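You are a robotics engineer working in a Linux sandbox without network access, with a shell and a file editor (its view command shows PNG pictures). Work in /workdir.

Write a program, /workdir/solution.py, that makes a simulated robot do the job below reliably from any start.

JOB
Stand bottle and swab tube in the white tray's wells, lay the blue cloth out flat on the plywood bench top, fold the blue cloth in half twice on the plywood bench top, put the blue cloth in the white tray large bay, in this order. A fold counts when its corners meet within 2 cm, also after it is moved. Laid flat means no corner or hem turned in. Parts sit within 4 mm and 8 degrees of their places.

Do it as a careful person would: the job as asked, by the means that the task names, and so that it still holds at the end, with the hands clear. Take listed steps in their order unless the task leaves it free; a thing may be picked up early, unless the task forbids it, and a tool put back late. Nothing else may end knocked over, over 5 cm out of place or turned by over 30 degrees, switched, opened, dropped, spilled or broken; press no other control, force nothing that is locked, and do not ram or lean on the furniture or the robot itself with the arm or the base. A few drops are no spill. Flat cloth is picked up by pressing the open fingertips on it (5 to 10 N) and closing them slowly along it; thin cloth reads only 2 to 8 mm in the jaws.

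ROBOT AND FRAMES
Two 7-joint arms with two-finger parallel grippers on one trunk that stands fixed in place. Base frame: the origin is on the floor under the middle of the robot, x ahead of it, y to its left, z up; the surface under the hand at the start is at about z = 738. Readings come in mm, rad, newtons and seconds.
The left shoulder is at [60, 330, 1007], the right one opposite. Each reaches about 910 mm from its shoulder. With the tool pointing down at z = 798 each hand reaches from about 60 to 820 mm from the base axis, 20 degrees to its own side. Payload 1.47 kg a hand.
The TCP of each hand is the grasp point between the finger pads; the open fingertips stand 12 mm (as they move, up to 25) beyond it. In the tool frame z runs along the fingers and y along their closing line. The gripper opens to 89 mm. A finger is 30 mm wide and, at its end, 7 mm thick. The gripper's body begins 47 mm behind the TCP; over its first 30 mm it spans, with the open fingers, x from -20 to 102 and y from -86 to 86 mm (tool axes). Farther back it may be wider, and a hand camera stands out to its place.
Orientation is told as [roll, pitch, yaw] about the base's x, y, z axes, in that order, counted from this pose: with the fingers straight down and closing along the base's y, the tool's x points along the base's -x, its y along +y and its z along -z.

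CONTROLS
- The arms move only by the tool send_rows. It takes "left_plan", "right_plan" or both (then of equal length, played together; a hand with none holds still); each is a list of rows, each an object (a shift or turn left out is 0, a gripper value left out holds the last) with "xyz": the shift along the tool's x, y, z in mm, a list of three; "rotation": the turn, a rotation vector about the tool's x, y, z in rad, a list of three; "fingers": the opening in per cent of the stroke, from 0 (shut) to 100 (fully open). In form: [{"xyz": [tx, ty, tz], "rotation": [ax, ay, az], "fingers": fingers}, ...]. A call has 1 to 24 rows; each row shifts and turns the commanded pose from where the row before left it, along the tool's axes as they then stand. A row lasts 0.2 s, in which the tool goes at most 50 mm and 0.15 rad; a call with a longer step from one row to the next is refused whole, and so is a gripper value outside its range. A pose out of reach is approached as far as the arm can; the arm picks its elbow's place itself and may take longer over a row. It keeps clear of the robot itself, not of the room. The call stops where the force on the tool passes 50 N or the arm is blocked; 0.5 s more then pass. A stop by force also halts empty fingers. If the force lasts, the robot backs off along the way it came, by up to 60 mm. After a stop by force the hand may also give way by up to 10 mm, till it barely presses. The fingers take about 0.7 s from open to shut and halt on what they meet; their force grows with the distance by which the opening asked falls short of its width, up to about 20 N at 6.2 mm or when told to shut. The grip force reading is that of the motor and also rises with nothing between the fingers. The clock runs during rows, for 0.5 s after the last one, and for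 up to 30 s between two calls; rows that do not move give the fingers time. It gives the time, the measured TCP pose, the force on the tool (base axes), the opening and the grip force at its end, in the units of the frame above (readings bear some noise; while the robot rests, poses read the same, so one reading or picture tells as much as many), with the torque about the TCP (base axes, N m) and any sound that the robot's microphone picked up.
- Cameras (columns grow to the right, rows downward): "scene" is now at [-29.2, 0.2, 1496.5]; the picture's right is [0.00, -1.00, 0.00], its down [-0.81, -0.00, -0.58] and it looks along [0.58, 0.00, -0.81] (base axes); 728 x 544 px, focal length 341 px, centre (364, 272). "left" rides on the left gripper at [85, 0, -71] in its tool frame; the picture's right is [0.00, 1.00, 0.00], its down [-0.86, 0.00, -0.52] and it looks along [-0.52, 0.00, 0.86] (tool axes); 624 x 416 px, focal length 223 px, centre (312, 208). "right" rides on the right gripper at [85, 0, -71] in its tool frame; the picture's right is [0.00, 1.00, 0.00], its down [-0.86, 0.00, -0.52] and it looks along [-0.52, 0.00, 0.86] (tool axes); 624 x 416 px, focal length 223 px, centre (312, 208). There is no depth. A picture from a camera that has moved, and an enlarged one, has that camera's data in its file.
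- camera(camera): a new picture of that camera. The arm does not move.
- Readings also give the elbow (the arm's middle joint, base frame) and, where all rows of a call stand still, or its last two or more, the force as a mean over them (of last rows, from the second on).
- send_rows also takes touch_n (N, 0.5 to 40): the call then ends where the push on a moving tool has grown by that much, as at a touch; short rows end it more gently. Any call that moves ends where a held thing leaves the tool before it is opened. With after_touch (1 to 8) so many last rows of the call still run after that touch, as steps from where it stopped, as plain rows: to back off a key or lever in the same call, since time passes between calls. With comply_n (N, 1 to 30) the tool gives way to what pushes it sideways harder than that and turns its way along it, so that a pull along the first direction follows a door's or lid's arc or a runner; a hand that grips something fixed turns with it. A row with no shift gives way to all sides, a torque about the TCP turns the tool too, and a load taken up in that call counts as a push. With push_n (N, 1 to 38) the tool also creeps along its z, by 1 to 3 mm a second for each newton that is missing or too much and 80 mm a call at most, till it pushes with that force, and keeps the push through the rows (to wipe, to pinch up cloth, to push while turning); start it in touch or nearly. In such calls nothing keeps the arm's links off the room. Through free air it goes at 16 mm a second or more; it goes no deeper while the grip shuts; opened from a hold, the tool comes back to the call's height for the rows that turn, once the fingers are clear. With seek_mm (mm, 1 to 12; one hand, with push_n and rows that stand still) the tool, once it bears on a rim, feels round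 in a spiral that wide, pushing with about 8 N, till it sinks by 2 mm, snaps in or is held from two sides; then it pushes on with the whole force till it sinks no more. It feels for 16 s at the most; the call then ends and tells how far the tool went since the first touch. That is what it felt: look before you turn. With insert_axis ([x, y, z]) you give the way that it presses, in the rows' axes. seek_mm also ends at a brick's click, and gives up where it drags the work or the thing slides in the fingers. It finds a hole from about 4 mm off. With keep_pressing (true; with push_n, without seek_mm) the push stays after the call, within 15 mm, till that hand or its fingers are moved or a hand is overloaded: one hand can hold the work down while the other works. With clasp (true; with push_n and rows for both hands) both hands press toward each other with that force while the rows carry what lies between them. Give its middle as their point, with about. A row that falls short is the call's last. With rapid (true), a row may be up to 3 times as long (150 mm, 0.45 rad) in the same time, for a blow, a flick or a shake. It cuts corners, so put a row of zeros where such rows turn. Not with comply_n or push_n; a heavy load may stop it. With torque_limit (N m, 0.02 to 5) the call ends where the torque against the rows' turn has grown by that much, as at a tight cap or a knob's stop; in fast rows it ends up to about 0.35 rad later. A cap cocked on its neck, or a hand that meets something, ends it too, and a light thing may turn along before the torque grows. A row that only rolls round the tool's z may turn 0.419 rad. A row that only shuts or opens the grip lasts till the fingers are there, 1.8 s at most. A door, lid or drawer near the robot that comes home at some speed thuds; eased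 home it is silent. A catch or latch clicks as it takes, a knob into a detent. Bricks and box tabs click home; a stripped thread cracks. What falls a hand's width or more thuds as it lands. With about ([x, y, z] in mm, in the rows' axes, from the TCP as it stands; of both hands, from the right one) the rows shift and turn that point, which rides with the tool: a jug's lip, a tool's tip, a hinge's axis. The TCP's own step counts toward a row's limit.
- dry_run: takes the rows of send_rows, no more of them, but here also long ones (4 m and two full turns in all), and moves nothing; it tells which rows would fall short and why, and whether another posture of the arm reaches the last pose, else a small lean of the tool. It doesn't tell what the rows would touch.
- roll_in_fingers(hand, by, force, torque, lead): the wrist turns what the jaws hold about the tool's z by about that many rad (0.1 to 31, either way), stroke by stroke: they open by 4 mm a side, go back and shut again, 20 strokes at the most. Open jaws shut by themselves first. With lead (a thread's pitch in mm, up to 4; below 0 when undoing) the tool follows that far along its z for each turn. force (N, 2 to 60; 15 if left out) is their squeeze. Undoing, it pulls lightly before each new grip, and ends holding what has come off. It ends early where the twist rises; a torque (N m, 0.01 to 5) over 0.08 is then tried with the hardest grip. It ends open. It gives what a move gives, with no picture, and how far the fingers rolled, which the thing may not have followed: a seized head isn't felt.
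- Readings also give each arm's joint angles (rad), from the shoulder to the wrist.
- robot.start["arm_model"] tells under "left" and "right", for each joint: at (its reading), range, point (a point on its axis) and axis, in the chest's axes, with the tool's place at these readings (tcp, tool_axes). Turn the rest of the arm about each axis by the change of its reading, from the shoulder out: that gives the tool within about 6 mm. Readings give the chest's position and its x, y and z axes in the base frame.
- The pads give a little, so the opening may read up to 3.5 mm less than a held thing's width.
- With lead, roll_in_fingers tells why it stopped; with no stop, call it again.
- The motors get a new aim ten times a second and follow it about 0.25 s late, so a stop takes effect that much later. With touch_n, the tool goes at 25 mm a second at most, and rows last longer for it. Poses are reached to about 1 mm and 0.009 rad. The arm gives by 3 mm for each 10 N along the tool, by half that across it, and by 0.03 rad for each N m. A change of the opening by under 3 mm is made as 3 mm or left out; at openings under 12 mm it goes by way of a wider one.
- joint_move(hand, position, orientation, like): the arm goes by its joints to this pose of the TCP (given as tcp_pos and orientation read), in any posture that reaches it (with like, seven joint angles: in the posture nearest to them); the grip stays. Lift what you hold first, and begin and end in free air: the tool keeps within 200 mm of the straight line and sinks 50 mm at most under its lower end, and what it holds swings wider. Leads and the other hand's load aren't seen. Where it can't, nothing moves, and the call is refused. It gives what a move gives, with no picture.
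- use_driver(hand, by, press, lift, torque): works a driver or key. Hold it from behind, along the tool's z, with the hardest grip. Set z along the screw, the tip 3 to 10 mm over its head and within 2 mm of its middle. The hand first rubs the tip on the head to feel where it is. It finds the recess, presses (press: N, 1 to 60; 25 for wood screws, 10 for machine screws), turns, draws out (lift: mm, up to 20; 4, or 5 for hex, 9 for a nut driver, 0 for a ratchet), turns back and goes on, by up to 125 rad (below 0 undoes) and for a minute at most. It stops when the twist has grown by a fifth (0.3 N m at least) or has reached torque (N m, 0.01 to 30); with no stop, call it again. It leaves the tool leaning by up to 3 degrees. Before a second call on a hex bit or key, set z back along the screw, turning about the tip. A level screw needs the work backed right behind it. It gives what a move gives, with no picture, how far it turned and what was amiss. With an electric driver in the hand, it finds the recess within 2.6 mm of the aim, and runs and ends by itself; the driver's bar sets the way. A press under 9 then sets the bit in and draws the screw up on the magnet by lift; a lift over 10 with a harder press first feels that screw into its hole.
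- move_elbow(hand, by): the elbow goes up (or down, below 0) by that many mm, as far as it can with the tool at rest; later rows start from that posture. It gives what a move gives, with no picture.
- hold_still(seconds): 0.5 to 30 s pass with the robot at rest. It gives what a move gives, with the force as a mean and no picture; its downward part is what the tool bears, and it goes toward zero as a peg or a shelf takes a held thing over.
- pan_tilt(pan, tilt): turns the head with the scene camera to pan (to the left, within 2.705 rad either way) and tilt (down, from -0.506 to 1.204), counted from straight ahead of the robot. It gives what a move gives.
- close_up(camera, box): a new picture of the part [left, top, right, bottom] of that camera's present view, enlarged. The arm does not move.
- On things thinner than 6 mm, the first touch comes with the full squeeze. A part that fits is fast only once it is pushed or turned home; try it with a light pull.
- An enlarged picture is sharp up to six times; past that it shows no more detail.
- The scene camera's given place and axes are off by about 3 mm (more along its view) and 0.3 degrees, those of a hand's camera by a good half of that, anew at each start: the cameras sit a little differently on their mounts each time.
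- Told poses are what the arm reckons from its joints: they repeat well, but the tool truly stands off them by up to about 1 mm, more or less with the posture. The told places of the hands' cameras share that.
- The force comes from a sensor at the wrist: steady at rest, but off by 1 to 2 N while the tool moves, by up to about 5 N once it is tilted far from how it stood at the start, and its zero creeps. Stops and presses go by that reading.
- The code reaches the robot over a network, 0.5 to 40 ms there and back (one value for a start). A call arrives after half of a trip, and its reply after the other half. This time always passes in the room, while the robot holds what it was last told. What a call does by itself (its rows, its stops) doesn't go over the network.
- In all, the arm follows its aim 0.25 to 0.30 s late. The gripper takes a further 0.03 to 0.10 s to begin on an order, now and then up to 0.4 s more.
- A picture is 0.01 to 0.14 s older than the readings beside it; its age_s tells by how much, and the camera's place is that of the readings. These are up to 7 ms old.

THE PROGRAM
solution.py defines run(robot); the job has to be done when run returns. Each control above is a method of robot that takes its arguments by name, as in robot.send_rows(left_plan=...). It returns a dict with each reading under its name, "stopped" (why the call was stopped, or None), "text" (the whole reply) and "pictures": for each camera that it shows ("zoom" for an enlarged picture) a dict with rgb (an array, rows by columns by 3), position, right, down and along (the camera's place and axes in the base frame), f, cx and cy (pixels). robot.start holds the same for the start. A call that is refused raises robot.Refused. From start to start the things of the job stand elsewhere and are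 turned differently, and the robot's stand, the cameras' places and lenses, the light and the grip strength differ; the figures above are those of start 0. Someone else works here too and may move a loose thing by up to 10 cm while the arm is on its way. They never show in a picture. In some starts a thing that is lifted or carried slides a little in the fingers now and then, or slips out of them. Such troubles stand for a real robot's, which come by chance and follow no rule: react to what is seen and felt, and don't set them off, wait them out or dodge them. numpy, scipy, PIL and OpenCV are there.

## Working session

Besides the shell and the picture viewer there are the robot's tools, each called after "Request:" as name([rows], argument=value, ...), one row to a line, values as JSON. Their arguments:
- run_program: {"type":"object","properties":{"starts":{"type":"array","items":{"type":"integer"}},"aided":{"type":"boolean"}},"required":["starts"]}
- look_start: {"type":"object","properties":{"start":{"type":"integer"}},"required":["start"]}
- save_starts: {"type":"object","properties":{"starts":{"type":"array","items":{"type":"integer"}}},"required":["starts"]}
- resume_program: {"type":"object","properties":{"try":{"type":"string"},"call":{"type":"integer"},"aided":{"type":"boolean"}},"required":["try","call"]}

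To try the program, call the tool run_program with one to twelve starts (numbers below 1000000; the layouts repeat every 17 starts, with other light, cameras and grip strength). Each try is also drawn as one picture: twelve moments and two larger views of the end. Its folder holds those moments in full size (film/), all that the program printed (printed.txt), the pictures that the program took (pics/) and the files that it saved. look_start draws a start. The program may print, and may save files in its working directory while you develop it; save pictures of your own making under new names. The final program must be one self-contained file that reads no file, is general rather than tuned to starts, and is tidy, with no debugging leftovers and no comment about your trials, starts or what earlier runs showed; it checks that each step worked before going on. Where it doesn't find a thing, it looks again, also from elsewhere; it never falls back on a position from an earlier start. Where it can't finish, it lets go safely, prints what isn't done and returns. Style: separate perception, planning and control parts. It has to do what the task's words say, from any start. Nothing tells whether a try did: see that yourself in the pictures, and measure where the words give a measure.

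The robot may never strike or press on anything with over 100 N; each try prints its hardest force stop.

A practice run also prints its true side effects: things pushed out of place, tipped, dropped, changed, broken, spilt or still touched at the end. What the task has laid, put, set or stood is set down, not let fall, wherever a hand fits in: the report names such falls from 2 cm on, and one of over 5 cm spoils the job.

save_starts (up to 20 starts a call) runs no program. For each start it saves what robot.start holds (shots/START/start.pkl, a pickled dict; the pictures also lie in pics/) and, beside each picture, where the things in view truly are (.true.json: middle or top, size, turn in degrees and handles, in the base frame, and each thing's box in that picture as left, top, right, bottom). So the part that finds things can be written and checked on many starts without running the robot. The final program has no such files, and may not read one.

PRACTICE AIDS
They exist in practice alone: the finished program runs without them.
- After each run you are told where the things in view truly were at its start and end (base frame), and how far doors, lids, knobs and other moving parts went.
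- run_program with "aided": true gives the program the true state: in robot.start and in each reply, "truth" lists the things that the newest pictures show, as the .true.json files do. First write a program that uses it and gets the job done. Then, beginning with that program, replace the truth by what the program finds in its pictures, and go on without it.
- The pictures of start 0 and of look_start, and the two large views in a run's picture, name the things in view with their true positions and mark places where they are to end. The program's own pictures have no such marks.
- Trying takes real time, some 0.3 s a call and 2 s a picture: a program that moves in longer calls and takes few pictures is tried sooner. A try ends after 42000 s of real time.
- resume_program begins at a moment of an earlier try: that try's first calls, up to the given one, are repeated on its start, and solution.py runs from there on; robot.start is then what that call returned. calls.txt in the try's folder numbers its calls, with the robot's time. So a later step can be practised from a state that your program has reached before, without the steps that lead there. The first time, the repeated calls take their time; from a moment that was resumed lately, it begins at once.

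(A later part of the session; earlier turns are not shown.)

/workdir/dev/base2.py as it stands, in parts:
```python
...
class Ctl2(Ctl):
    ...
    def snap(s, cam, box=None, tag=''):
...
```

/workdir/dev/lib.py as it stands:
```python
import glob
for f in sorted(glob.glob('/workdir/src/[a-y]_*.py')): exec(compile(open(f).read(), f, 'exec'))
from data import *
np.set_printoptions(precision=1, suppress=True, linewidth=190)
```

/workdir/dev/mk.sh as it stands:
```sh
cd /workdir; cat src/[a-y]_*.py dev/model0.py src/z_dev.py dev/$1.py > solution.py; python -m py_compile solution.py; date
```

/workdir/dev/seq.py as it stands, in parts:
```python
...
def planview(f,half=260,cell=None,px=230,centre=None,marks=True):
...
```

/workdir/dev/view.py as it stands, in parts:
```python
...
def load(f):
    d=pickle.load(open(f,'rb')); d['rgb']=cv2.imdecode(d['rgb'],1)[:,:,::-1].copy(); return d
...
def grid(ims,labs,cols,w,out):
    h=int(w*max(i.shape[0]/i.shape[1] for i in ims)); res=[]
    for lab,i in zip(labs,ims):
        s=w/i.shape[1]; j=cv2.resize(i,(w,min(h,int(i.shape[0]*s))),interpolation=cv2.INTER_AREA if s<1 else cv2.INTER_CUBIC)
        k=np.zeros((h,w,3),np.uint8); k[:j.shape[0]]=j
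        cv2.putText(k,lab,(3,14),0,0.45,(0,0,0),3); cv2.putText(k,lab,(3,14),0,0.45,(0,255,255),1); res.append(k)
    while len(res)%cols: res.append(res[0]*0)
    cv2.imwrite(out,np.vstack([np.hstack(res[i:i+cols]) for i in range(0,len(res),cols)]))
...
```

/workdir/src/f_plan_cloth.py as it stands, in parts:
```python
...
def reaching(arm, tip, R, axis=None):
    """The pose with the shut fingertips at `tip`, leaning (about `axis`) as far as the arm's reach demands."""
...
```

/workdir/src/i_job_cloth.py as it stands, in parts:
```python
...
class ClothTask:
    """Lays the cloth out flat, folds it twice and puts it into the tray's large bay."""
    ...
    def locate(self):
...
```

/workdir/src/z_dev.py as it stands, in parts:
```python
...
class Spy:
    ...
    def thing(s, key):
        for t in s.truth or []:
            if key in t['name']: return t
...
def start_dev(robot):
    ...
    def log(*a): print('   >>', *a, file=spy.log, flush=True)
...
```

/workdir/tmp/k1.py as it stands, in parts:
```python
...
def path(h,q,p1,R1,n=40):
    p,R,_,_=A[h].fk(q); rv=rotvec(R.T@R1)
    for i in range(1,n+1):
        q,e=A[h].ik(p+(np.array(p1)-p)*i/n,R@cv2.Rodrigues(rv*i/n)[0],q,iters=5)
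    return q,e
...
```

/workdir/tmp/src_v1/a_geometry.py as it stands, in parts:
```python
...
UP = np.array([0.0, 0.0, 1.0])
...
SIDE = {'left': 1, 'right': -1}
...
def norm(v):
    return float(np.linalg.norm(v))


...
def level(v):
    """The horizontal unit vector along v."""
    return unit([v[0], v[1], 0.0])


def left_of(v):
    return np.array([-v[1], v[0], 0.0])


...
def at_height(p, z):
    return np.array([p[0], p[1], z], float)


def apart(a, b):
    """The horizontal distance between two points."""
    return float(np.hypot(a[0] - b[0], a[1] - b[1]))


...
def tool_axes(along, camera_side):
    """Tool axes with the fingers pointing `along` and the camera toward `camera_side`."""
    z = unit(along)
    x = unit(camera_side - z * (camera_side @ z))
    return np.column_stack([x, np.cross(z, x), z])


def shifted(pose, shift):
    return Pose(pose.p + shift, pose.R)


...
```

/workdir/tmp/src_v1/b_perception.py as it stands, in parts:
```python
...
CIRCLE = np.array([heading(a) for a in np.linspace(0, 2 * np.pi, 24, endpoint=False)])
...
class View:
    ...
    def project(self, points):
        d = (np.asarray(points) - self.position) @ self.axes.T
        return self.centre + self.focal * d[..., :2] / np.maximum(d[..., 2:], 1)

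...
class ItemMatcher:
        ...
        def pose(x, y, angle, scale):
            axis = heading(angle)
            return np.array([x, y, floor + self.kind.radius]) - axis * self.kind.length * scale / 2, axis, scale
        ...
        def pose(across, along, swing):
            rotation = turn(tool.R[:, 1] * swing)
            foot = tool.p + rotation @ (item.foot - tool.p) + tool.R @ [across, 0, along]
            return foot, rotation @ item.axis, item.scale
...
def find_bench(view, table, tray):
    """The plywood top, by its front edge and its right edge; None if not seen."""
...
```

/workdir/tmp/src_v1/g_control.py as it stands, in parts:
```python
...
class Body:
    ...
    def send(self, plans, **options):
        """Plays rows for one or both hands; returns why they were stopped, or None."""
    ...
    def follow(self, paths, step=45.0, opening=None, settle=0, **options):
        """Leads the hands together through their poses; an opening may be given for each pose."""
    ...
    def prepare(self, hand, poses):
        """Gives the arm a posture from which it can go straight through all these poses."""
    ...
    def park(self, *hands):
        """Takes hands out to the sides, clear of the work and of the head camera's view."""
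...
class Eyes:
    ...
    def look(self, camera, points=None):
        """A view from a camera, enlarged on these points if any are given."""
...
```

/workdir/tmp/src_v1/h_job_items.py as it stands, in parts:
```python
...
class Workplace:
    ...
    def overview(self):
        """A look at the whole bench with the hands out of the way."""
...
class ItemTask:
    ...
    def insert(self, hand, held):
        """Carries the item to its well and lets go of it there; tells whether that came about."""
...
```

Request:
run_program(starts=[0,1,2,3,4,5,6,7,8,9,10,11], aided=true)

```text
start 0: the program ran to its end; ended at 413 s after 217 calls; force stops 0; side effects: none; picture: runs/021_start0/film.png
truly, at the start (base frame, mm): orange cleaner bottle middle [381.0, -198.0, 757.0], turned -98.0 degrees; green swab tube middle [392.0, -288.0, 751.0], turned -100.0 degrees; blue cloth middle [565.0, -233.0, 760.0], its own corners [[686.0, -295.0, 739.0], [641.0, -213.0, 739.0], [492.0, -171.0, 742.0], [517.0, -290.0, 759.0]], 27% lying open; plywood bench top top [669.0, 214.0, 738.0], turned -89.0 degrees; white tray large bay top [434.0, 308.0, 742.0], turned -89.0 degrees; white cleaning tray middle [471.0, 309.0, 753.0], turned -89.0 degrees
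truly, at the end (base frame, mm): orange cleaner bottle middle [583.0, 365.0, 803.0], turned -77.0 degrees; green swab tube middle [586.0, 257.0, 783.0], turned -11.0 degrees; blue cloth middle [418.0, 271.0, 759.0], its own corners [[533.0, 250.0, 743.0], [457.0, 220.0, 743.0], [357.0, 194.0, 739.0], [319.0, 173.0, 744.0]], 30% lying open; plywood bench top top [669.0, 214.0, 738.0], turned -89.0 degrees; white tray large bay top [435.0, 308.0, 742.0], turned -89.0 degrees; white cleaning tray middle [472.0, 309.0, 753.0], turned -89.0 degrees
27 s 41 p 56 p 78 p 97 D 98 fold1 aim 3 3 o 2.6 2.6 49 G1 (-9 7 0) (-37 12 0) fold2 aim -1 o 2.6 29 G2 206 (-21 13 0) (77 134 0) (-80 190 0) stow 30 G3 227 (52 -177 4) (24 -100 4) (-20 38 5)

start 1: the program ran to its end; ended at 469 s after 251 calls; force stops 0; side effects: none; picture: runs/021_start1/film.png
truly, at the start (base frame, mm): orange cleaner bottle middle [436.0, -287.0, 761.0], turned -100.0 degrees; green swab tube middle [441.0, -367.0, 756.0], turned -106.0 degrees; blue cloth middle [597.0, -334.0, 764.0], its own corners [[709.0, -410.0, 744.0], [674.0, -322.0, 744.0], [532.0, -265.0, 745.0], [542.0, -390.0, 755.0]], 26% lying open; plywood bench top top [752.0, 98.0, 743.0], turned -96.0 degrees; white tray large bay top [532.0, 220.0, 747.0], turned -96.0 degrees; white cleaning tray middle [568.0, 216.0, 757.0], turned -96.0 degrees
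truly, at the end (base frame, mm): orange cleaner bottle middle [681.0, 255.0, 805.0], turned -62.0 degrees; green swab tube middle [670.0, 152.0, 786.0], turned -92.0 degrees; blue cloth middle [518.0, 228.0, 753.0], its own corners [[543.0, 112.0, 763.0], [574.0, 145.0, 747.0], [614.0, 187.0, 758.0], [528.0, 114.0, 757.0]], 27% lying open; plywood bench top top [752.0, 98.0, 743.0], turned -96.0 degrees; white tray large bay top [532.0, 219.0, 747.0], turned -96.0 degrees; white cleaning tray middle [568.0, 215.0, 757.0], turned -96.0 degrees
26 s 31 p 41 p 53 p 86 D 96 p 95 D 98 fold1 aim -2 -2 o 2.3 2.3 50 G1 (2 2 0) (-15 -8 10) fold2 aim 1 o 2.3 27 G2 108 (39 89 0) (-53 71 1) (13 -14 10) stow 27 G3 113 (-36 43 10) (46 -35 11) (-36 27 16)

start 2: the program ran to its end; ended at 379 s after 209 calls; force stops 0; side effects: none; picture: runs/021_start2/film.png
truly, at the start (base frame, mm): orange cleaner bottle middle [427.0, -161.0, 760.0], turned -85.0 degrees; green swab tube middle [424.0, -218.0, 754.0], turned -91.0 degrees; blue cloth middle [579.0, -156.0, 762.0], its own corners [[704.0, -212.0, 742.0], [654.0, -131.0, 742.0], [504.0, -99.0, 742.0], [529.0, -219.0, 753.0]], 28% lying open; plywood bench top top [659.0, 296.0, 742.0], turned -86.0 degrees; white tray large bay top [421.0, 378.0, 745.0], turned -86.0 degrees; white cleaning tray middle [457.0, 381.0, 756.0], turned -86.0 degrees
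truly, at the end (base frame, mm): orange cleaner bottle middle [561.0, 441.0, 804.0], turned -53.0 degrees; green swab tube middle [568.0, 337.0, 785.0], turned -73.0 degrees; blue cloth middle [410.0, 388.0, 753.0], its own corners [[438.0, 300.0, 748.0], [488.0, 329.0, 746.0], [486.0, 301.0, 746.0], [467.0, 298.0, 746.0]], 24% lying open; plywood bench top top [659.0, 296.0, 742.0], turned -86.0 degrees; white tray large bay top [421.0, 380.0, 745.0], turned -86.0 degrees; white cleaning tray middle [457.0, 382.0, 756.0], turned -86.0 degrees
[29] uncover 28 s 30 p 63 p 91 D 98 fold1 aim 2 2 o 2.3 2.3 50 G1 (5 -8 2) (-10 10 0) fold2 aim -0 o 12.8 24 G2 100 (-51 15 0) (-51 20 1) (-63 78 3) stow 24 G3 58 (-28 4 0) (-29 23 0) (-25 52 2)

start 3: the program ran to its end; ended at 461 s after 244 calls; force stops 0; side effects: none; picture: runs/021_start3/film.png
truly, at the start (base frame, mm): orange cleaner bottle middle [358.0, -181.0, 756.0], turned -83.0 degrees; green swab tube middle [299.0, -245.0, 751.0], turned -83.0 degrees; blue cloth middle [484.0, -222.0, 760.0], its own corners [[600.0, -291.0, 738.0], [561.0, -205.0, 738.0], [417.0, -152.0, 738.0], [430.0, -278.0, 743.0]], 26% lying open; plywood bench top top [625.0, 218.0, 738.0], turned -93.0 degrees; white tray large bay top [399.0, 332.0, 742.0], turned -93.0 degrees; white cleaning tray middle [436.0, 329.0, 752.0], turned -93.0 degrees
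truly, at the end (base frame, mm): orange cleaner bottle middle [551.0, 376.0, 802.0], turned -105.0 degrees; green swab tube middle [544.0, 268.0, 782.0], turned -70.0 degrees; blue cloth middle [384.0, 316.0, 757.0], its own corners [[503.0, 290.0, 744.0], [351.0, 205.0, 758.0], [329.0, 196.0, 741.0], [425.0, 245.0, 744.0]], 26% lying open; plywood bench top top [625.0, 218.0, 738.0], turned -93.0 degrees; white tray large bay top [399.0, 332.0, 742.0], turned -93.0 degrees; white cleaning tray middle [436.0, 329.0, 752.0], turned -93.0 degrees; test monitor middle [596.0, -682.0, 834.0], turned -93.0 degrees
[29] uncover 27 s 51 p 49 p 56 p 57 p 93 D 98 fold1 aim 1 1 o 2.4 2.0 51 G1 (-15 -1 0) (-17 -0 4) fold2 aim -2 o 2.4 24 G2 112 (-28 26 0) (-12 -21 1) (28 -71 5) stow 26 G3 198 (105 -168 3) (55 -93 3) (10 -21 17)

start 4: the program ran to its end; ended at 473 s after 245 calls; force stops 0; side effects: none; picture: runs/021_start4/film.png
truly, at the start (base frame, mm): orange cleaner bottle middle [358.0, -93.0, 751.0], turned -111.0 degrees; green swab tube middle [397.0, -184.0, 745.0], turned -67.0 degrees; blue cloth middle [552.0, -158.0, 754.0], its own corners [[660.0, -241.0, 733.0], [630.0, -152.0, 733.0], [492.0, -84.0, 736.0], [496.0, -205.0, 754.0]], 27% lying open; plywood bench top top [735.0, 262.0, 733.0], turned -99.0 degrees; white tray large bay top [522.0, 398.0, 736.0], turned -99.0 degrees
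truly, at the end (base frame, mm): orange cleaner bottle middle [676.0, 426.0, 796.0], turned -68.0 degrees; green swab tube middle [659.0, 322.0, 777.0], turned -84.0 degrees; blue cloth middle [512.0, 390.0, 745.0], its own corners [[586.0, 324.0, 737.0], [564.0, 327.0, 745.0], [578.0, 293.0, 738.0], [559.0, 289.0, 746.0]], 26% lying open; plywood bench top top [735.0, 262.0, 733.0], turned -99.0 degrees; white tray large bay top [522.0, 398.0, 736.0], turned -99.0 degrees; white cleaning tray middle [558.0, 392.0, 747.0], turned -99.0 degrees; test monitor middle [617.0, -630.0, 829.0], turned -99.0 degrees
27 s 36 p 78 p 79 p 94 D 97 p 97 D 99 fold1 aim -2 -2 o 2.2 1.9 50 G1 (7 -1 2) (9 23 1) fold2 aim 4 o 8.1 27 G2 59 (-16 19 0) (34 22 2) (-22 41 5) stow 26 G3 45 (-32 3 1) (-0 22 8) (-39 21 9)

start 5: the program ran to its end; ended at 358 s after 200 calls; force stops 0; side effects: none; picture: runs/021_start5/film.png
truly, at the start (base frame, mm): orange cleaner bottle middle [419.0, -183.0, 762.0], turned -96.0 degrees; green swab tube middle [418.0, -252.0, 756.0], turned -100.0 degrees; blue cloth middle [567.0, -228.0, 765.0], its own corners [[683.0, -296.0, 745.0], [643.0, -211.0, 745.0], [497.0, -161.0, 748.0], [517.0, -281.0, 765.0]], 26% lying open; plywood bench top top [694.0, 213.0, 744.0], turned -92.0 degrees; white tray large bay top [467.0, 321.0, 748.0], turned -92.0 degrees; white cleaning tray middle [503.0, 319.0, 758.0], turned -92.0 degrees; test monitor middle [691.0, -687.0, 840.0], turned -92.0 degrees
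truly, at the end (base frame, mm): orange cleaner bottle middle [610.0, 365.0, 806.0], turned -76.0 degrees; green swab tube middle [607.0, 262.0, 787.0], turned -66.0 degrees; blue cloth middle [453.0, 271.0, 760.0], its own corners [[494.0, 233.0, 769.0], [508.0, 202.0, 770.0], [370.0, 206.0, 745.0], [385.0, 164.0, 745.0]], 28% lying open; plywood bench top top [694.0, 213.0, 744.0], turned -92.0 degrees; white tray large bay top [466.0, 320.0, 748.0], turned -92.0 degrees; white cleaning tray middle [502.0, 318.0, 758.0], turned -92.0 degrees
27 s 29 p 60 p 89 D 97 fold1 aim 2 2 o 2.0 2.0 49 G1 (-9 2 4) (-8 10 4) fold2 aim -1 o 2.4 29 G2 203 (8 24 0) (123 125 0) (-81 130 0) stow 28 G3 140 (41 17 0) (73 -106 24) (42 -122 25)

start 6: the program ran to its end; ended at 420 s after 224 calls; force stops 0; side effects: none; picture: runs/021_start6/film.png
truly, at the start (base frame, mm): orange cleaner bottle middle [508.0, -157.0, 752.0], turned -86.0 degrees; green swab tube middle [486.0, -221.0, 746.0], turned -71.0 degrees; blue cloth middle [656.0, -151.0, 754.0], its own corners [[784.0, -202.0, 734.0], [731.0, -123.0, 734.0], [580.0, -96.0, 734.0], [609.0, -219.0, 737.0]], 28% lying open; plywood bench top top [723.0, 304.0, 734.0], turned -84.0 degrees; white tray large bay top [482.0, 379.0, 737.0], turned -84.0 degrees; white cleaning tray middle [519.0, 383.0, 748.0], turned -84.0 degrees
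truly, at the end (base frame, mm): orange cleaner bottle middle [625.0, 449.0, 798.0], turned -56.0 degrees; green swab tube middle [636.0, 340.0, 778.0], turned -86.0 degrees; blue cloth middle [479.0, 381.0, 746.0], its own corners [[559.0, 318.0, 746.0], [550.0, 325.0, 759.0], [560.0, 333.0, 738.0], [551.0, 283.0, 738.0]], 27% lying open; plywood bench top top [723.0, 304.0, 734.0], turned -84.0 degrees; white tray large bay top [482.0, 379.0, 737.0], turned -84.0 degrees; white cleaning tray middle [519.0, 383.0, 748.0], turned -84.0 degrees
[31] uncover 30 p 75 p 80 D 83 p 95 D 99 fold1 aim -1 -1 o 2.4 2.0 51 G1 (-6 3 3) (4 -13 12) fold2 aim -4 o 3.6 23 G2 47 (14 -25 0) (17 -38 8) (28 -32 21) stow 27 G3 51 (49 -15 0) (34 -12 8) (42 -4 21)

start 7: the program ran to its end; ended at 516 s after 260 calls; force stops 0; side effects: none; picture: runs/021_start7/film.png
truly, at the start (base frame, mm): orange cleaner bottle middle [447.0, -130.0, 765.0], turned -78.0 degrees; green swab tube middle [469.0, -234.0, 759.0], turned -100.0 degrees; blue cloth middle [622.0, -159.0, 768.0], its own corners [[745.0, -218.0, 747.0], [698.0, -137.0, 747.0], [548.0, -99.0, 749.0], [576.0, -217.0, 767.0]], 27% lying open; plywood bench top top [716.0, 290.0, 746.0], turned -87.0 degrees; white tray large bay top [479.0, 379.0, 750.0], turned -87.0 degrees; white cleaning tray middle [517.0, 381.0, 761.0], turned -87.0 degrees
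truly, at the end (base frame, mm): orange cleaner bottle middle [629.0, 440.0, 812.0], turned -99.0 degrees; green swab tube middle [633.0, 331.0, 792.0], turned -86.0 degrees; blue cloth middle [575.0, 15.0, 747.0], its own corners [[726.0, 191.0, 747.0], [732.0, -113.0, 747.0], [417.0, -163.0, 747.0], [396.0, 165.0, 749.0]], 99% lying open; plywood bench top top [716.0, 290.0, 746.0], turned -87.0 degrees; white tray large bay top [479.0, 379.0, 750.0], turned -87.0 degrees; white cleaning tray middle [517.0, 381.0, 761.0], turned -87.0 degrees
[42] The bottle slipped. 27 s 28 s 29 s 49 p 53 p 66 p 82 D 88 p 92 D 98 p 94 D the cloth could not be laid flat

start 8: the program ran to its end; ended at 453 s after 247 calls; force stops 0; side effects: none; picture: runs/021_start8/film.png
truly, at the start (base frame, mm): orange cleaner bottle middle [425.0, -215.0, 756.0], turned -84.0 degrees; green swab tube middle [396.0, -309.0, 751.0], turned -80.0 degrees; blue cloth middle [583.0, -224.0, 759.0], its own corners [[711.0, -269.0, 738.0], [655.0, -192.0, 738.0], [505.0, -176.0, 738.0], [541.0, -291.0, 747.0]], 27% lying open; plywood bench top top [624.0, 234.0, 738.0], turned -81.0 degrees; white tray large bay top [379.0, 295.0, 742.0], turned -81.0 degrees; white cleaning tray middle [415.0, 301.0, 752.0], turned -81.0 degrees
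truly, at the end (base frame, mm): orange cleaner bottle middle [518.0, 372.0, 802.0], turned -34.0 degrees; green swab tube middle [537.0, 265.0, 783.0], turned -17.0 degrees; blue cloth middle [360.0, 259.0, 758.0], its own corners [[458.0, 231.0, 745.0], [340.0, 155.0, 746.0], [282.0, 116.0, 763.0], [408.0, 255.0, 742.0]], 25% lying open; plywood bench top top [624.0, 234.0, 738.0], turned -81.0 degrees; white tray large bay top [379.0, 295.0, 742.0], turned -81.0 degrees; white cleaning tray middle [416.0, 301.0, 752.0], turned -81.0 degrees
27 s 31 p [186] missed 31 p 44 p 83 D 88 p 96 D 99 fold1 aim -0 -0 o 1.9 2.4 51 G1 (4 -14 3) (-10 19 9) fold2 aim -1 o 1.9 31 G2 202 (63 123 0) (-49 -33 7) (-135 149 10) stow 25 G3 211 (-32 -46 3) (-88 83 4) (-117 147 21)

start 9: the program ran to its end; ended at 498 s after 260 calls; force stops 0; side effects: none; picture: runs/021_start9/film.png
truly, at the start (base frame, mm): orange cleaner bottle middle [377.0, -159.0, 764.0], turned -95.0 degrees; green swab tube middle [368.0, -230.0, 758.0], turned -112.0 degrees; blue cloth middle [539.0, -197.0, 766.0], its own corners [[655.0, -269.0, 746.0], [617.0, -182.0, 746.0], [471.0, -121.0, 750.0], [481.0, -253.0, 752.0]], 28% lying open; plywood bench top top [683.0, 240.0, 745.0], turned -94.0 degrees; white tray large bay top [458.0, 355.0, 749.0], turned -94.0 degrees; white cleaning tray middle [495.0, 353.0, 760.0], turned -94.0 degrees
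truly, at the end (base frame, mm): orange cleaner bottle middle [609.0, 398.0, 809.0], turned -80.0 degrees; green swab tube middle [597.0, 294.0, 790.0], turned -66.0 degrees; blue cloth middle [432.0, 299.0, 766.0], its own corners [[500.0, 271.0, 750.0], [450.0, 319.0, 750.0], [347.0, 229.0, 747.0], [367.0, 158.0, 749.0]], 31% lying open; plywood bench top top [683.0, 240.0, 745.0], turned -94.0 degrees; white tray large bay top [456.0, 360.0, 749.0], turned -96.0 degrees; white cleaning tray middle [493.0, 356.0, 760.0], turned -96.0 degrees; test monitor middle [649.0, -659.0, 842.0], turned -94.0 degrees
28 s 41 p 75 p 88 D 91 p 93 D 99 p 98 D 98 fold1 aim -2 -2 o 2.3 2.1 49 G1 (18 -4 14) (3 22 24) fold2 aim 2 o 2.1 29 G2 188 (22 9 0) (94 162 5) (-76 97 7) stow 31 G3 181 (-69 -26 2) (98 -95 3) (55 -149 3)

start 10: the program ran to its end; ended at 504 s after 255 calls; force stops 0; side effects: none; picture: runs/021_start10/film.png
truly, at the start (base frame, mm): orange cleaner bottle middle [450.0, -218.0, 759.0], turned -93.0 degrees; green swab tube middle [457.0, -297.0, 753.0], turned -68.0 degrees; blue cloth middle [591.0, -226.0, 763.0], its own corners [[718.0, -275.0, 742.0], [664.0, -198.0, 742.0], [514.0, -174.0, 742.0], [546.0, -292.0, 750.0]], 27% lying open; plywood bench top top [648.0, 229.0, 741.0], turned -83.0 degrees; white tray large bay top [406.0, 299.0, 745.0], turned -83.0 degrees; white cleaning tray middle [442.0, 304.0, 755.0], turned -83.0 degrees; test monitor middle [787.0, -660.0, 838.0], turned -83.0 degrees
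truly, at the end (base frame, mm): orange cleaner bottle middle [543.0, 368.0, 804.0], turned -100.0 degrees; green swab tube middle [556.0, 264.0, 785.0], turned -85.0 degrees; blue cloth middle [548.0, -1.0, 743.0], its own corners [[372.0, 157.0, 742.0], [413.0, -164.0, 746.0], [713.0, -151.0, 742.0], [680.0, 151.0, 766.0]], 93% lying open; plywood bench top top [648.0, 229.0, 741.0], turned -83.0 degrees; white tray large bay top [406.0, 299.0, 745.0], turned -83.0 degrees; white cleaning tray middle [442.0, 304.0, 755.0], turned -83.0 degrees
[29] uncover 27 s 33 p 46 p [245] missed 47 p 69 p 94 D 96 p 92 D 97 p 94 D 96 p the cloth could not be laid flat

start 11: the program ran to its end; ended at 519 s after 274 calls; force stops 0; side effects: none; picture: runs/021_start11/film.png
truly, at the start (base frame, mm): orange cleaner bottle middle [392.0, -150.0, 760.0], turned -71.0 degrees; green swab tube middle [392.0, -240.0, 755.0], turned -106.0 degrees; blue cloth middle [588.0, -188.0, 763.0], its own corners [[706.0, -255.0, 743.0], [664.0, -170.0, 743.0], [518.0, -122.0, 745.0], [538.0, -242.0, 763.0]], 27% lying open; plywood bench top top [711.0, 254.0, 742.0], turned -91.0 degrees; white tray large bay top [482.0, 359.0, 746.0], turned -91.0 degrees; white cleaning tray middle [519.0, 359.0, 756.0], turned -91.0 degrees
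truly, at the end (base frame, mm): orange cleaner bottle middle [629.0, 407.0, 805.0], turned -64.0 degrees; green swab tube middle [626.0, 302.0, 786.0], turned -76.0 degrees; blue cloth middle [478.0, 351.0, 752.0], its own corners [[566.0, 298.0, 746.0], [546.0, 278.0, 746.0], [541.0, 254.0, 763.0], [557.0, 279.0, 748.0]], 26% lying open; plywood bench top top [711.0, 254.0, 742.0], turned -91.0 degrees; white tray large bay top [482.0, 359.0, 746.0], turned -91.0 degrees; white cleaning tray middle [518.0, 358.0, 756.0], turned -91.0 degrees
27 s 31 p 41 p 68 p 81 D 88 p 95 D 98 p 94 D 99 fold1 aim -1 -1 o 1.9 1.9 50 G1 (3 5 1) (-0 1 12) fold2 aim -1 o 4.1 27 G2 64 (-16 16 0) (-60 21 0) (-28 -1 0) stow 26 G3 53 (-20 20 0) (-19 9 2) (-44 24 17)
```

```bash
cd /workdir && cat > dev/folds.py <<'E'
"""folds.py run px starts : per start: flat, hung1, fold1, hung2, fold2, hung3, end"""
import sys,os; sys.path.insert(0,'dev')
from lib import *
from seq import planview
run=sys.argv[1]; px=int(sys.argv[2]); ims=[];labs=[]; N=1900//px
def square(f):
    im=snap(f)['rgb']; h,w=im.shape[:2]; return im[:,(w-h)//2:(w+h)//2]
for s in sys.argv[3:]:
    s,_,rng=s.partition(':'); D=f'runs/{run}_start{s}'; row=[]
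    acts=[(int(a[-7:-4]),pickle.load(open(a,'rb'))) for a in sorted(glob.glob(D+'/act*.pkl'))]
    for n,(k,act) in enumerate(acts):
        if act['name'] in ('single','pair','draw'): continue
        k0=k; k1=acts[n+1][0] if n+1<len(acts) else 999
        while not os.path.exists(D+'/snap%03d_scene.pkl'%k): k-=1
        im,P=planview(D+'/snap%03d_scene.pkl'%k,half=200 if act['name'].startswith('fold') else 130,px=px)
        for p,n in act['pinches']: cv2.arrowedLine(im,P(p-n*23),P(p+n*23),(255,255,0),1,tipLength=0.2)
        row.append((im,f"{s}#{k} {act['name']}"))
        for f in sorted(glob.glob(D+'/snap*_scene_hung.pkl')):
            if k0<int(os.path.basename(f)[4:7])<k1: row.append((square(f),'hung'))
    row.append((planview(sorted(glob.glob(D+'/snap*_scene.pkl'))[-1],half=150,px=px)[0],'end'))
    if rng: a,b=rng.split('-'); row=row[int(a):int(b)]
    while len(row)%N and not rng: row.append((row[0][0]*0,''))
    ims+=[i for i,l in row]; labs+=[l for i,l in row]
grid(ims,N,px,labs=labs)
E
python dev/folds.py 021 270 0 4 6 8 9 11
```

```text
(no output)
```

View /workdir/tmp/a.png

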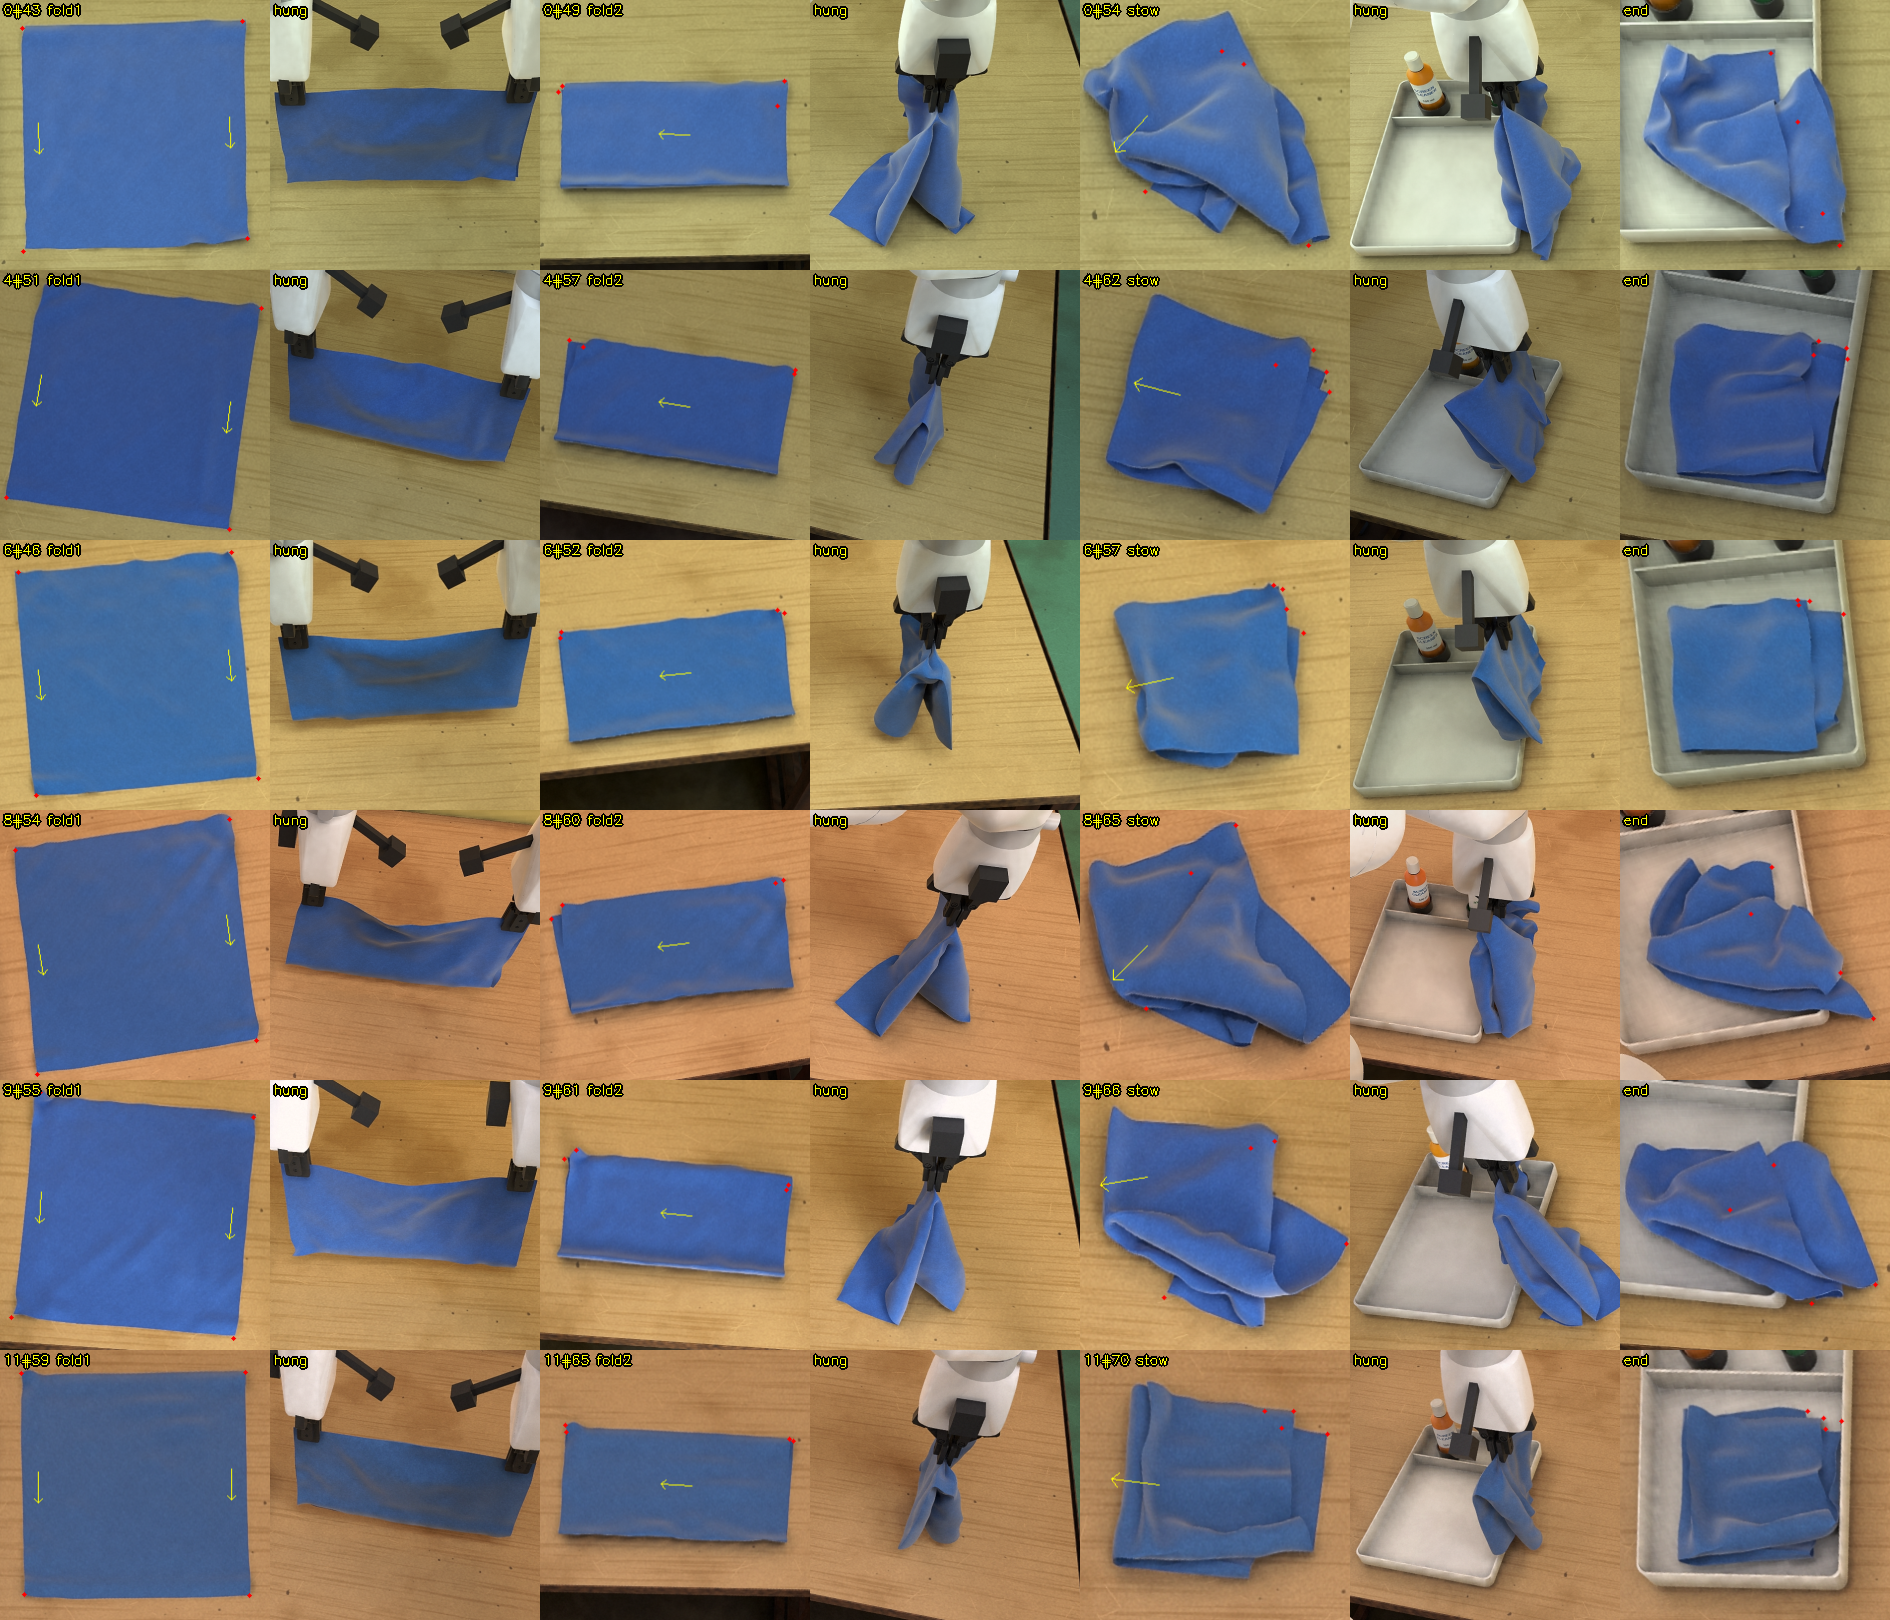

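```bash
cd /workdir && cat > tmp/t12.py <<'E'
import sys,os; sys.path.insert(0,'dev')
from lib import *
run=sys.argv[1]
for D in sorted(glob.glob(f'runs/{run}_start*'),key=lambda d:int(d.split('start')[1])):
    acts=[(int(a[-7:-4]),pickle.load(open(a,'rb'))) for a in sorted(glob.glob(D+'/act*.pkl'))]
    for n,(k,act) in enumerate(acts):
        if act['name']!='fold1': continue
        lead=act['lay'][1]; left=left_of(lead)
        fs=sorted(glob.glob(D+'/snap*_scene*.pkl')); num=lambda f:int(os.path.basename(f)[4:7])
        flat=[f for f in fs if num(f)<=k][-1]; hg=[f for f in fs if num(f)>k and 'hung' in f][0]; aft=[f for f in fs if num(f)>num(hg) and 'hung' not in f][0]
        O=[np.array(thing(snap(f),'cloth')['own_corners']) for f in (flat,hg,aft)]; st=snap(hg)['state']
        out=D[5:]+' '
        for (p,l) in act['pinches']:
            idx=np.argsort(np.linalg.norm(O[0]-p,axis=1))[:2]; b,t=sorted(idx,key=lambda i:-O[0][i]@l)   # front half -> bottom
            h=min(SIDE,key=lambda h:apart(st[h+'_tcp_pos'],O[1][b])); tip=np.array(st[h+'_tcp_pos'])-UP*25.3
            sg=np.sign((p-O[0].mean(0))@left); lf=left_of(l)
            out+='| len %3.0f z %2.0f %2.0f hang b %3.0f t %3.0f lat %3.0f %3.0f; top longer %3.0f out %3.0f '%((O[0][b]-O[0][t])@l,O[0][b][2]-p[2],O[0][t][2]-p[2],norm((O[1][b]-tip)-left*((O[1][b]-tip)@left)),norm((O[1][t]-tip)-left*((O[1][t]-tip)@left)),sg*(O[1][b]-tip)@left,sg*(O[1][t]-tip)@left,(O[2][b]-O[2][t])@lead,sg*(O[2][t]-O[2][b])@left)
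        print(out)
E
python tmp/t12.py 021; for s in 1 2 4 6 11; do grep "pinched" runs/021_start$s/log.txt | tail -1; done
```

```text
021_start0 | len 331 z -1 -1 hang b 149 t 146 lat  25  17; top longer   9 out  -7 | len 330 z 12 -1 hang b 145 t 149 lat  21  28; top longer  37 out  12 
021_start1 | len 328 z 13 -0 hang b 151 t 143 lat   9  23; top longer  15 out   8 | len 333 z -0  4 hang b 151 t 148 lat  23  18; top longer   2 out  -2 
021_start2 | len 327 z -1 -1 hang b 151 t 147 lat  30  20; top longer   5 out  -8 | len 332 z -1 -1 hang b 148 t 150 lat  23  32; top longer  10 out  10 
021_start3 | len 328 z  1 -1 hang b 149 t 152 lat  18  18; top longer  15 out   1 | len 326 z -1  6 hang b 146 t 150 lat  25  19; top longer  17 out  -0 
021_start4 | len 324 z -0 -0 hang b 149 t 137 lat  29   7; top longer  -9 out -23 | len 333 z -0 -0 hang b 146 t 150 lat  21  23; top longer   7 out   1 
021_start5 | len 329 z  0  6 hang b 150 t 147 lat  29  17; top longer   8 out -10 | len 326 z  1  2 hang b 147 t 147 lat  24  25; top longer   9 out   2 
021_start6 | len 330 z -1  3 hang b 146 t 151 lat  22  20; top longer   6 out  -3 | len 327 z -1 12 hang b 149 t 143 lat  24   8; top longer  -4 out -13 
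021_start8 | len 330 z -1  4 hang b 147 t 149 lat  31  11; top longer  10 out -19 | len 330 z -1 -1 hang b 146 t 148 lat  18  32; top longer   4 out  14 
021_start9 | len 316 z  3 25 hang b 148 t 144 lat  25   9; top longer  -3 out -22 | len 331 z -1 -1 hang b 148 t 148 lat  19  21; top longer  18 out   4 
021_start11 | len 321 z  6 11 hang b 146 t 144 lat  21  20; top longer   0 out  -1 | len 331 z -0  1 hang b 147 t 148 lat  29  24; top longer   3 out  -5 
   >> pinched [4.3]
   >> pinched [6.5]
   >> pinched [3.3]
   >> pinched [4.3]
   >> pinched [4.1]
```

```bash
cd /workdir && cat > tmp/t13.py <<'E'
import sys,os,re; sys.path.insert(0,'dev')
from lib import *
run=sys.argv[1]
for D in sorted(glob.glob(f'runs/{run}_start*'),key=lambda d:int(d.split('start')[1])):
    out=D[9:]+': '; z0=None
    for l in open(D+'/log.txt'):
        if '>> state' in l:
            o=np.array(eval(l[l.index('[['):])); A=float(l.split()[3]); z0=z0 or o[:,2].min()
            if A>0.93:
                d=norm(o[0]-o[2])-norm(o[1]-o[3]); out+='z%s d%.0f '%(','.join('%.0f'%v for v in o[:,2]-z0),d)
        elif '>> #' in l:
            w=l.split()
            if w[3]=='fold1': break
            out+=('D ' if w[3]=='draw' else '['+' '.join(w[6:-2])+']')
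        elif '>> pinched' in l: out+='%s '%('!' if max(eval(l[l.index('['):]))>7 else '')
    print(out)
E
python tmp/t13.py 021
cat > tmp/t14.py <<'E'
import sys,os; sys.path.insert(0,'dev')
from lib import *
ims=[];labs=[]
for s,k in ((9,55),(0,43),(6,46),(4,51),(11,59),(1,None)):
    D=f'runs/021_start{s}'
    if k is None: k=[int(a[-7:-4]) for a in sorted(glob.glob(D+'/act*.pkl')) if pickle.load(open(a,'rb'))['name']=='fold1'][0]
    own=np.array(thing(snap(D+'/snap%03d_scene.pkl'%k),'cloth')['own_corners'])
    vs=[snap(glob.glob(D+'/snap%03d_*.pkl'%j)[0]) for j in (k+1,k+2)]
    for i,c in enumerate(own):
        d=min(vs,key=lambda d:apart(d['position'],c)); u=project(d,c)[0]
        ims.append(cv2.getRectSubPix(d['rgb'],(90,90),tuple(map(float,u+(project(d,own.mean(0)*0.1+c*0.9)[0]-u))))); labs.append(f'{s} c{i} z{c[2]-own[:,2].min():.0f}')
grid(ims,8,230,labs=labs)
E
python tmp/t14.py
```

```text
start0: [3:17] [3:21 0:79] [2:51 3:13] [0:29 1:29] z0,1,0,14 d12 D z0,0,0,13 d13 
start1: [3:22] [3:46 1:28]! [0:22 3:12]! [1:27 0:7] D z0,4,1,14 d-22 [1:34 2:37] z0,0,0,13 d13 D z0,4,0,13 d1 
start2: [3:30] [1:23 2:55] [0:30 1:25] D z0,0,0,0 d16 
start3: [3:19] [2:53 3:18]! [3:32 0:37]! [2:62 3:14] [0:32 1:29] D z0,2,0,7 d-0 
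start4: [3:16] [2:29 3:30] [3:39 0:30]! [0:33 1:17] z0,3,0,0 d50 D z0,0,0,0 d37 [2:27 3:30] z0,0,2,0 d19 D z0,0,0,0 d21 
start5: [3:10] [2:38 3:24] [0:29 1:26] D z2,6,0,1 d11 
start6: [2:56 3:19] [0:32 1:3] D [3:30 0:32] z0,15,10,0 d26 D z0,13,4,0 d16 
start7: [3:14] [3:24] [1:14] [3:41 0:50] [0:55 3:51] [3:40 2:35] D [2:33 1:9] D z0,0,0,0 d27 [3:28 2:26] z0,0,0,0 d42 D 
start8: [0:32] [0:5 2:30] [0:60 2:37] [1:28 0:26] D [2:31 1:27] z11,0,1,5 d14 D z0,0,0,5 d21 
start9: [3:14] [1:34 2:37]! [0:33 1:35] D [2:33 3:26]! z0,17,8,0 d15 D z0,23,7,0 d16 [0:29 1:22] z0,27,6,0 d28 D z0,26,4,0 d25 
start10: [3:25] [1:24 3:40]! [0:30 1:34] [3:25 0:36] [0:31 1:29] z2,7,15,17 d22 D z0,7,13,15 d27 [2:23 3:19] D z0,9,5,21 d54 [0:35 1:27] z0,0,8,22 d73 D z0,3,7,22 d55 [2:27 3:31] 
start11: [3:13] [3:19 1:32] [0:19 3:29] [2:22 3:25] D [3:30 0:28] z0,3,0,4 d-9 D z9,3,0,3 d-2 [1:30 2:32] z6,5,0,3 d-7 D z11,6,0,1 d-2 
```

View /workdir/tmp/a.png

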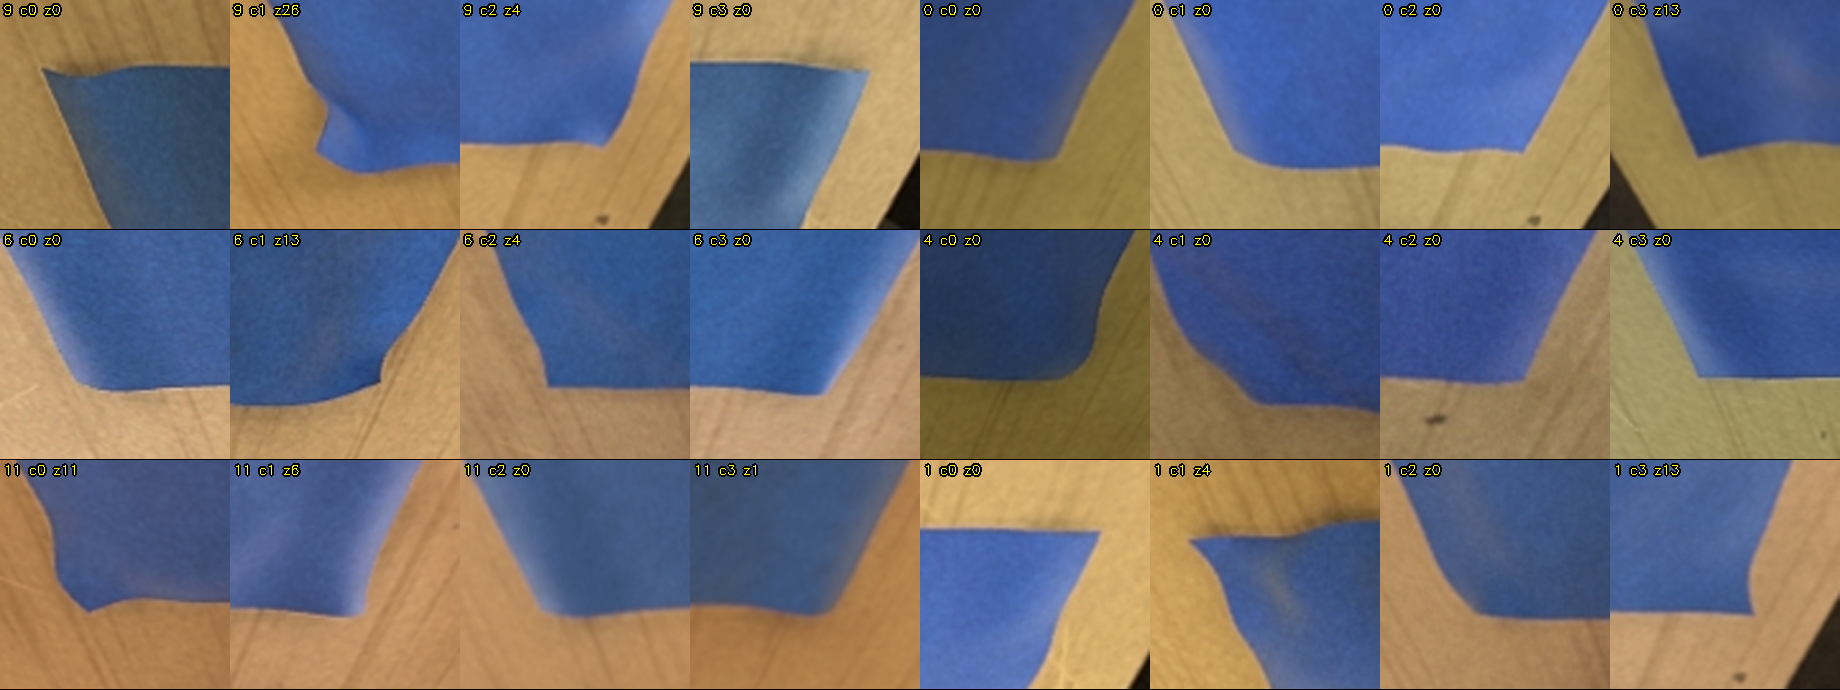

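```bash
cd /workdir && grep -B2 "fold1" runs/021_start9/log.txt | cut -c1-200; cat > dev/x6.py <<'E'
def resume_dev(robot):
    spy, place = start_dev(robot)
    place.eyes.look('scene'); place.body.table = spy.thing('bench')['top'][2]
    place.overview(); place.find_bench()
    return spy, place
def run(robot):
    spy, place = resume_dev(robot); body = place.body
    task = ClothTask(place)
    def own():
        place.eyes.look('scene', mid + CIRCLE * 260); o = np.array(spy.thing('cloth')['own_corners'])
        print('z', o[:, 2] - body.table, 'sides', np.linalg.norm(o - np.roll(o, -1, 0), axis=1), 'diag %.0f %.0f' % (norm(o[0] - o[2]), norm(o[1] - o[3])), spy.thing('cloth')['lies_open']); return o
    mid = task.locate().middle; o = own()
    robot.hold_still(seconds=20); o = own()
    for inset, force in ((60, 4), (50, 10)):
        mid = at_height((o[0] + o[2]) / 2, body.table + 2); d = level(o[1] - o[3])
        pts = [mid + d * (232 - inset), mid - d * (232 - inset)]
        pts.sort(key=lambda p: -p[1])
        poses = {h: reaching(body.arms[h], p, tool_axes(-UP, left_of(d) * np.sign(left_of(d)[0]))) for h, p in zip(SIDE, pts)}
        for h in SIDE: body.prepare(h, [shifted(poses[h], UP * 150), poses[h]])
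        body.follow({h: [shifted(poses[h], UP * 150), shifted(poses[h], UP * 30)] for h in SIDE}, opening=0)
        body.follow({h: [poses[h]] for h in SIDE}, step=5, touch_n=4)
        body.send({h: [{}, {}] for h in SIDE}, push_n=force)
        for k in range(2):
            print(body.follow({h: [shifted(body.pose(h), level(body.pose(h).p - mid) * 20)] for h in SIDE}, step=4, push_n=force), [body.force(h) for h in SIDE])
        body.follow({h: [shifted(body.pose(h), UP * 100)] for h in SIDE}, step=20)
        body.park('left', 'right'); o = own()
E
sh dev/mk.sh x6
```

```text
205 close_up scene snap 55 wall 0.8
   >> state A 0.98 [330.1 327.3 329.7 330.3] [7.1 5.1] [[620.0, -182.0, 746.0], [632.0, 131.0, 772.0], [319.0, 178.0, 750.0], [290.0, -152.0, 746.0]]
   >> #55 0.98 fold1 1.00 lr dir 175
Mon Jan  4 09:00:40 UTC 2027
```

Request:
resume_program(try="021_start9", call=205, aided=true)

```text
start 9: the program ran to its end; ended at 461 s after 29 calls; force stops 0; side effects: none; picture: runs/022_start9/film.png
truly, at the start (base frame, mm): orange cleaner bottle middle [377.0, -159.0, 764.0], turned -95.0 degrees; green swab tube middle [368.0, -230.0, 758.0], turned -112.0 degrees; blue cloth middle [539.0, -197.0, 766.0], its own corners [[655.0, -269.0, 746.0], [617.0, -182.0, 746.0], [471.0, -121.0, 750.0], [481.0, -253.0, 752.0]], 28% lying open; plywood bench top top [683.0, 240.0, 745.0], turned -94.0 degrees; white tray large bay top [458.0, 355.0, 749.0], turned -94.0 degrees; white cleaning tray middle [495.0, 353.0, 760.0], turned -94.0 degrees
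truly, at the end (base frame, mm): orange cleaner bottle middle [609.0, 398.0, 809.0], turned -80.0 degrees; green swab tube middle [597.0, 294.0, 790.0], turned -66.0 degrees; blue cloth middle [497.0, 16.0, 747.0], its own corners [[628.0, -150.0, 746.0], [675.0, 159.0, 770.0], [363.0, 177.0, 751.0], [314.0, -139.0, 749.0]], 87% lying open; plywood bench top top [683.0, 240.0, 745.0], turned -94.0 degrees; white tray large bay top [456.0, 360.0, 749.0], turned -96.0 degrees; white cleaning tray middle [493.0, 356.0, 760.0], turned -96.0 degrees; test monitor middle [649.0, -659.0, 842.0], turned -94.0 degrees
98 z [ 1. 27.  5.  1.] sides [314.3 317.3 331.3 331.4] diag 469 445 0.98
z [ 1. 27.  5.  1.] sides [314.3 317.3 331.3 331.4] diag 469 445 0.98
None [array([-2.4, -1.6,  4. ]), array([2.1, 2. , 4.5])]
None [array([-2.7, -1.5,  3.4]), array([3.3, 1.8, 3.7])]
z [ 1. 19.  6.  1.] sides [314.1 312.8 320.1 316.3] diag 422 469 0.88
None [array([-3.9, -3.2, 10.4]), array([4.4, 1.9, 9.6])]
None [array([-8.4, -5.9, 11.7]), array([7.7, 5. , 8.6])]
z [ 1. 25.  6.  4.] sides [313.5 313.1 319.8 314.2] diag 421 469 0.87
```

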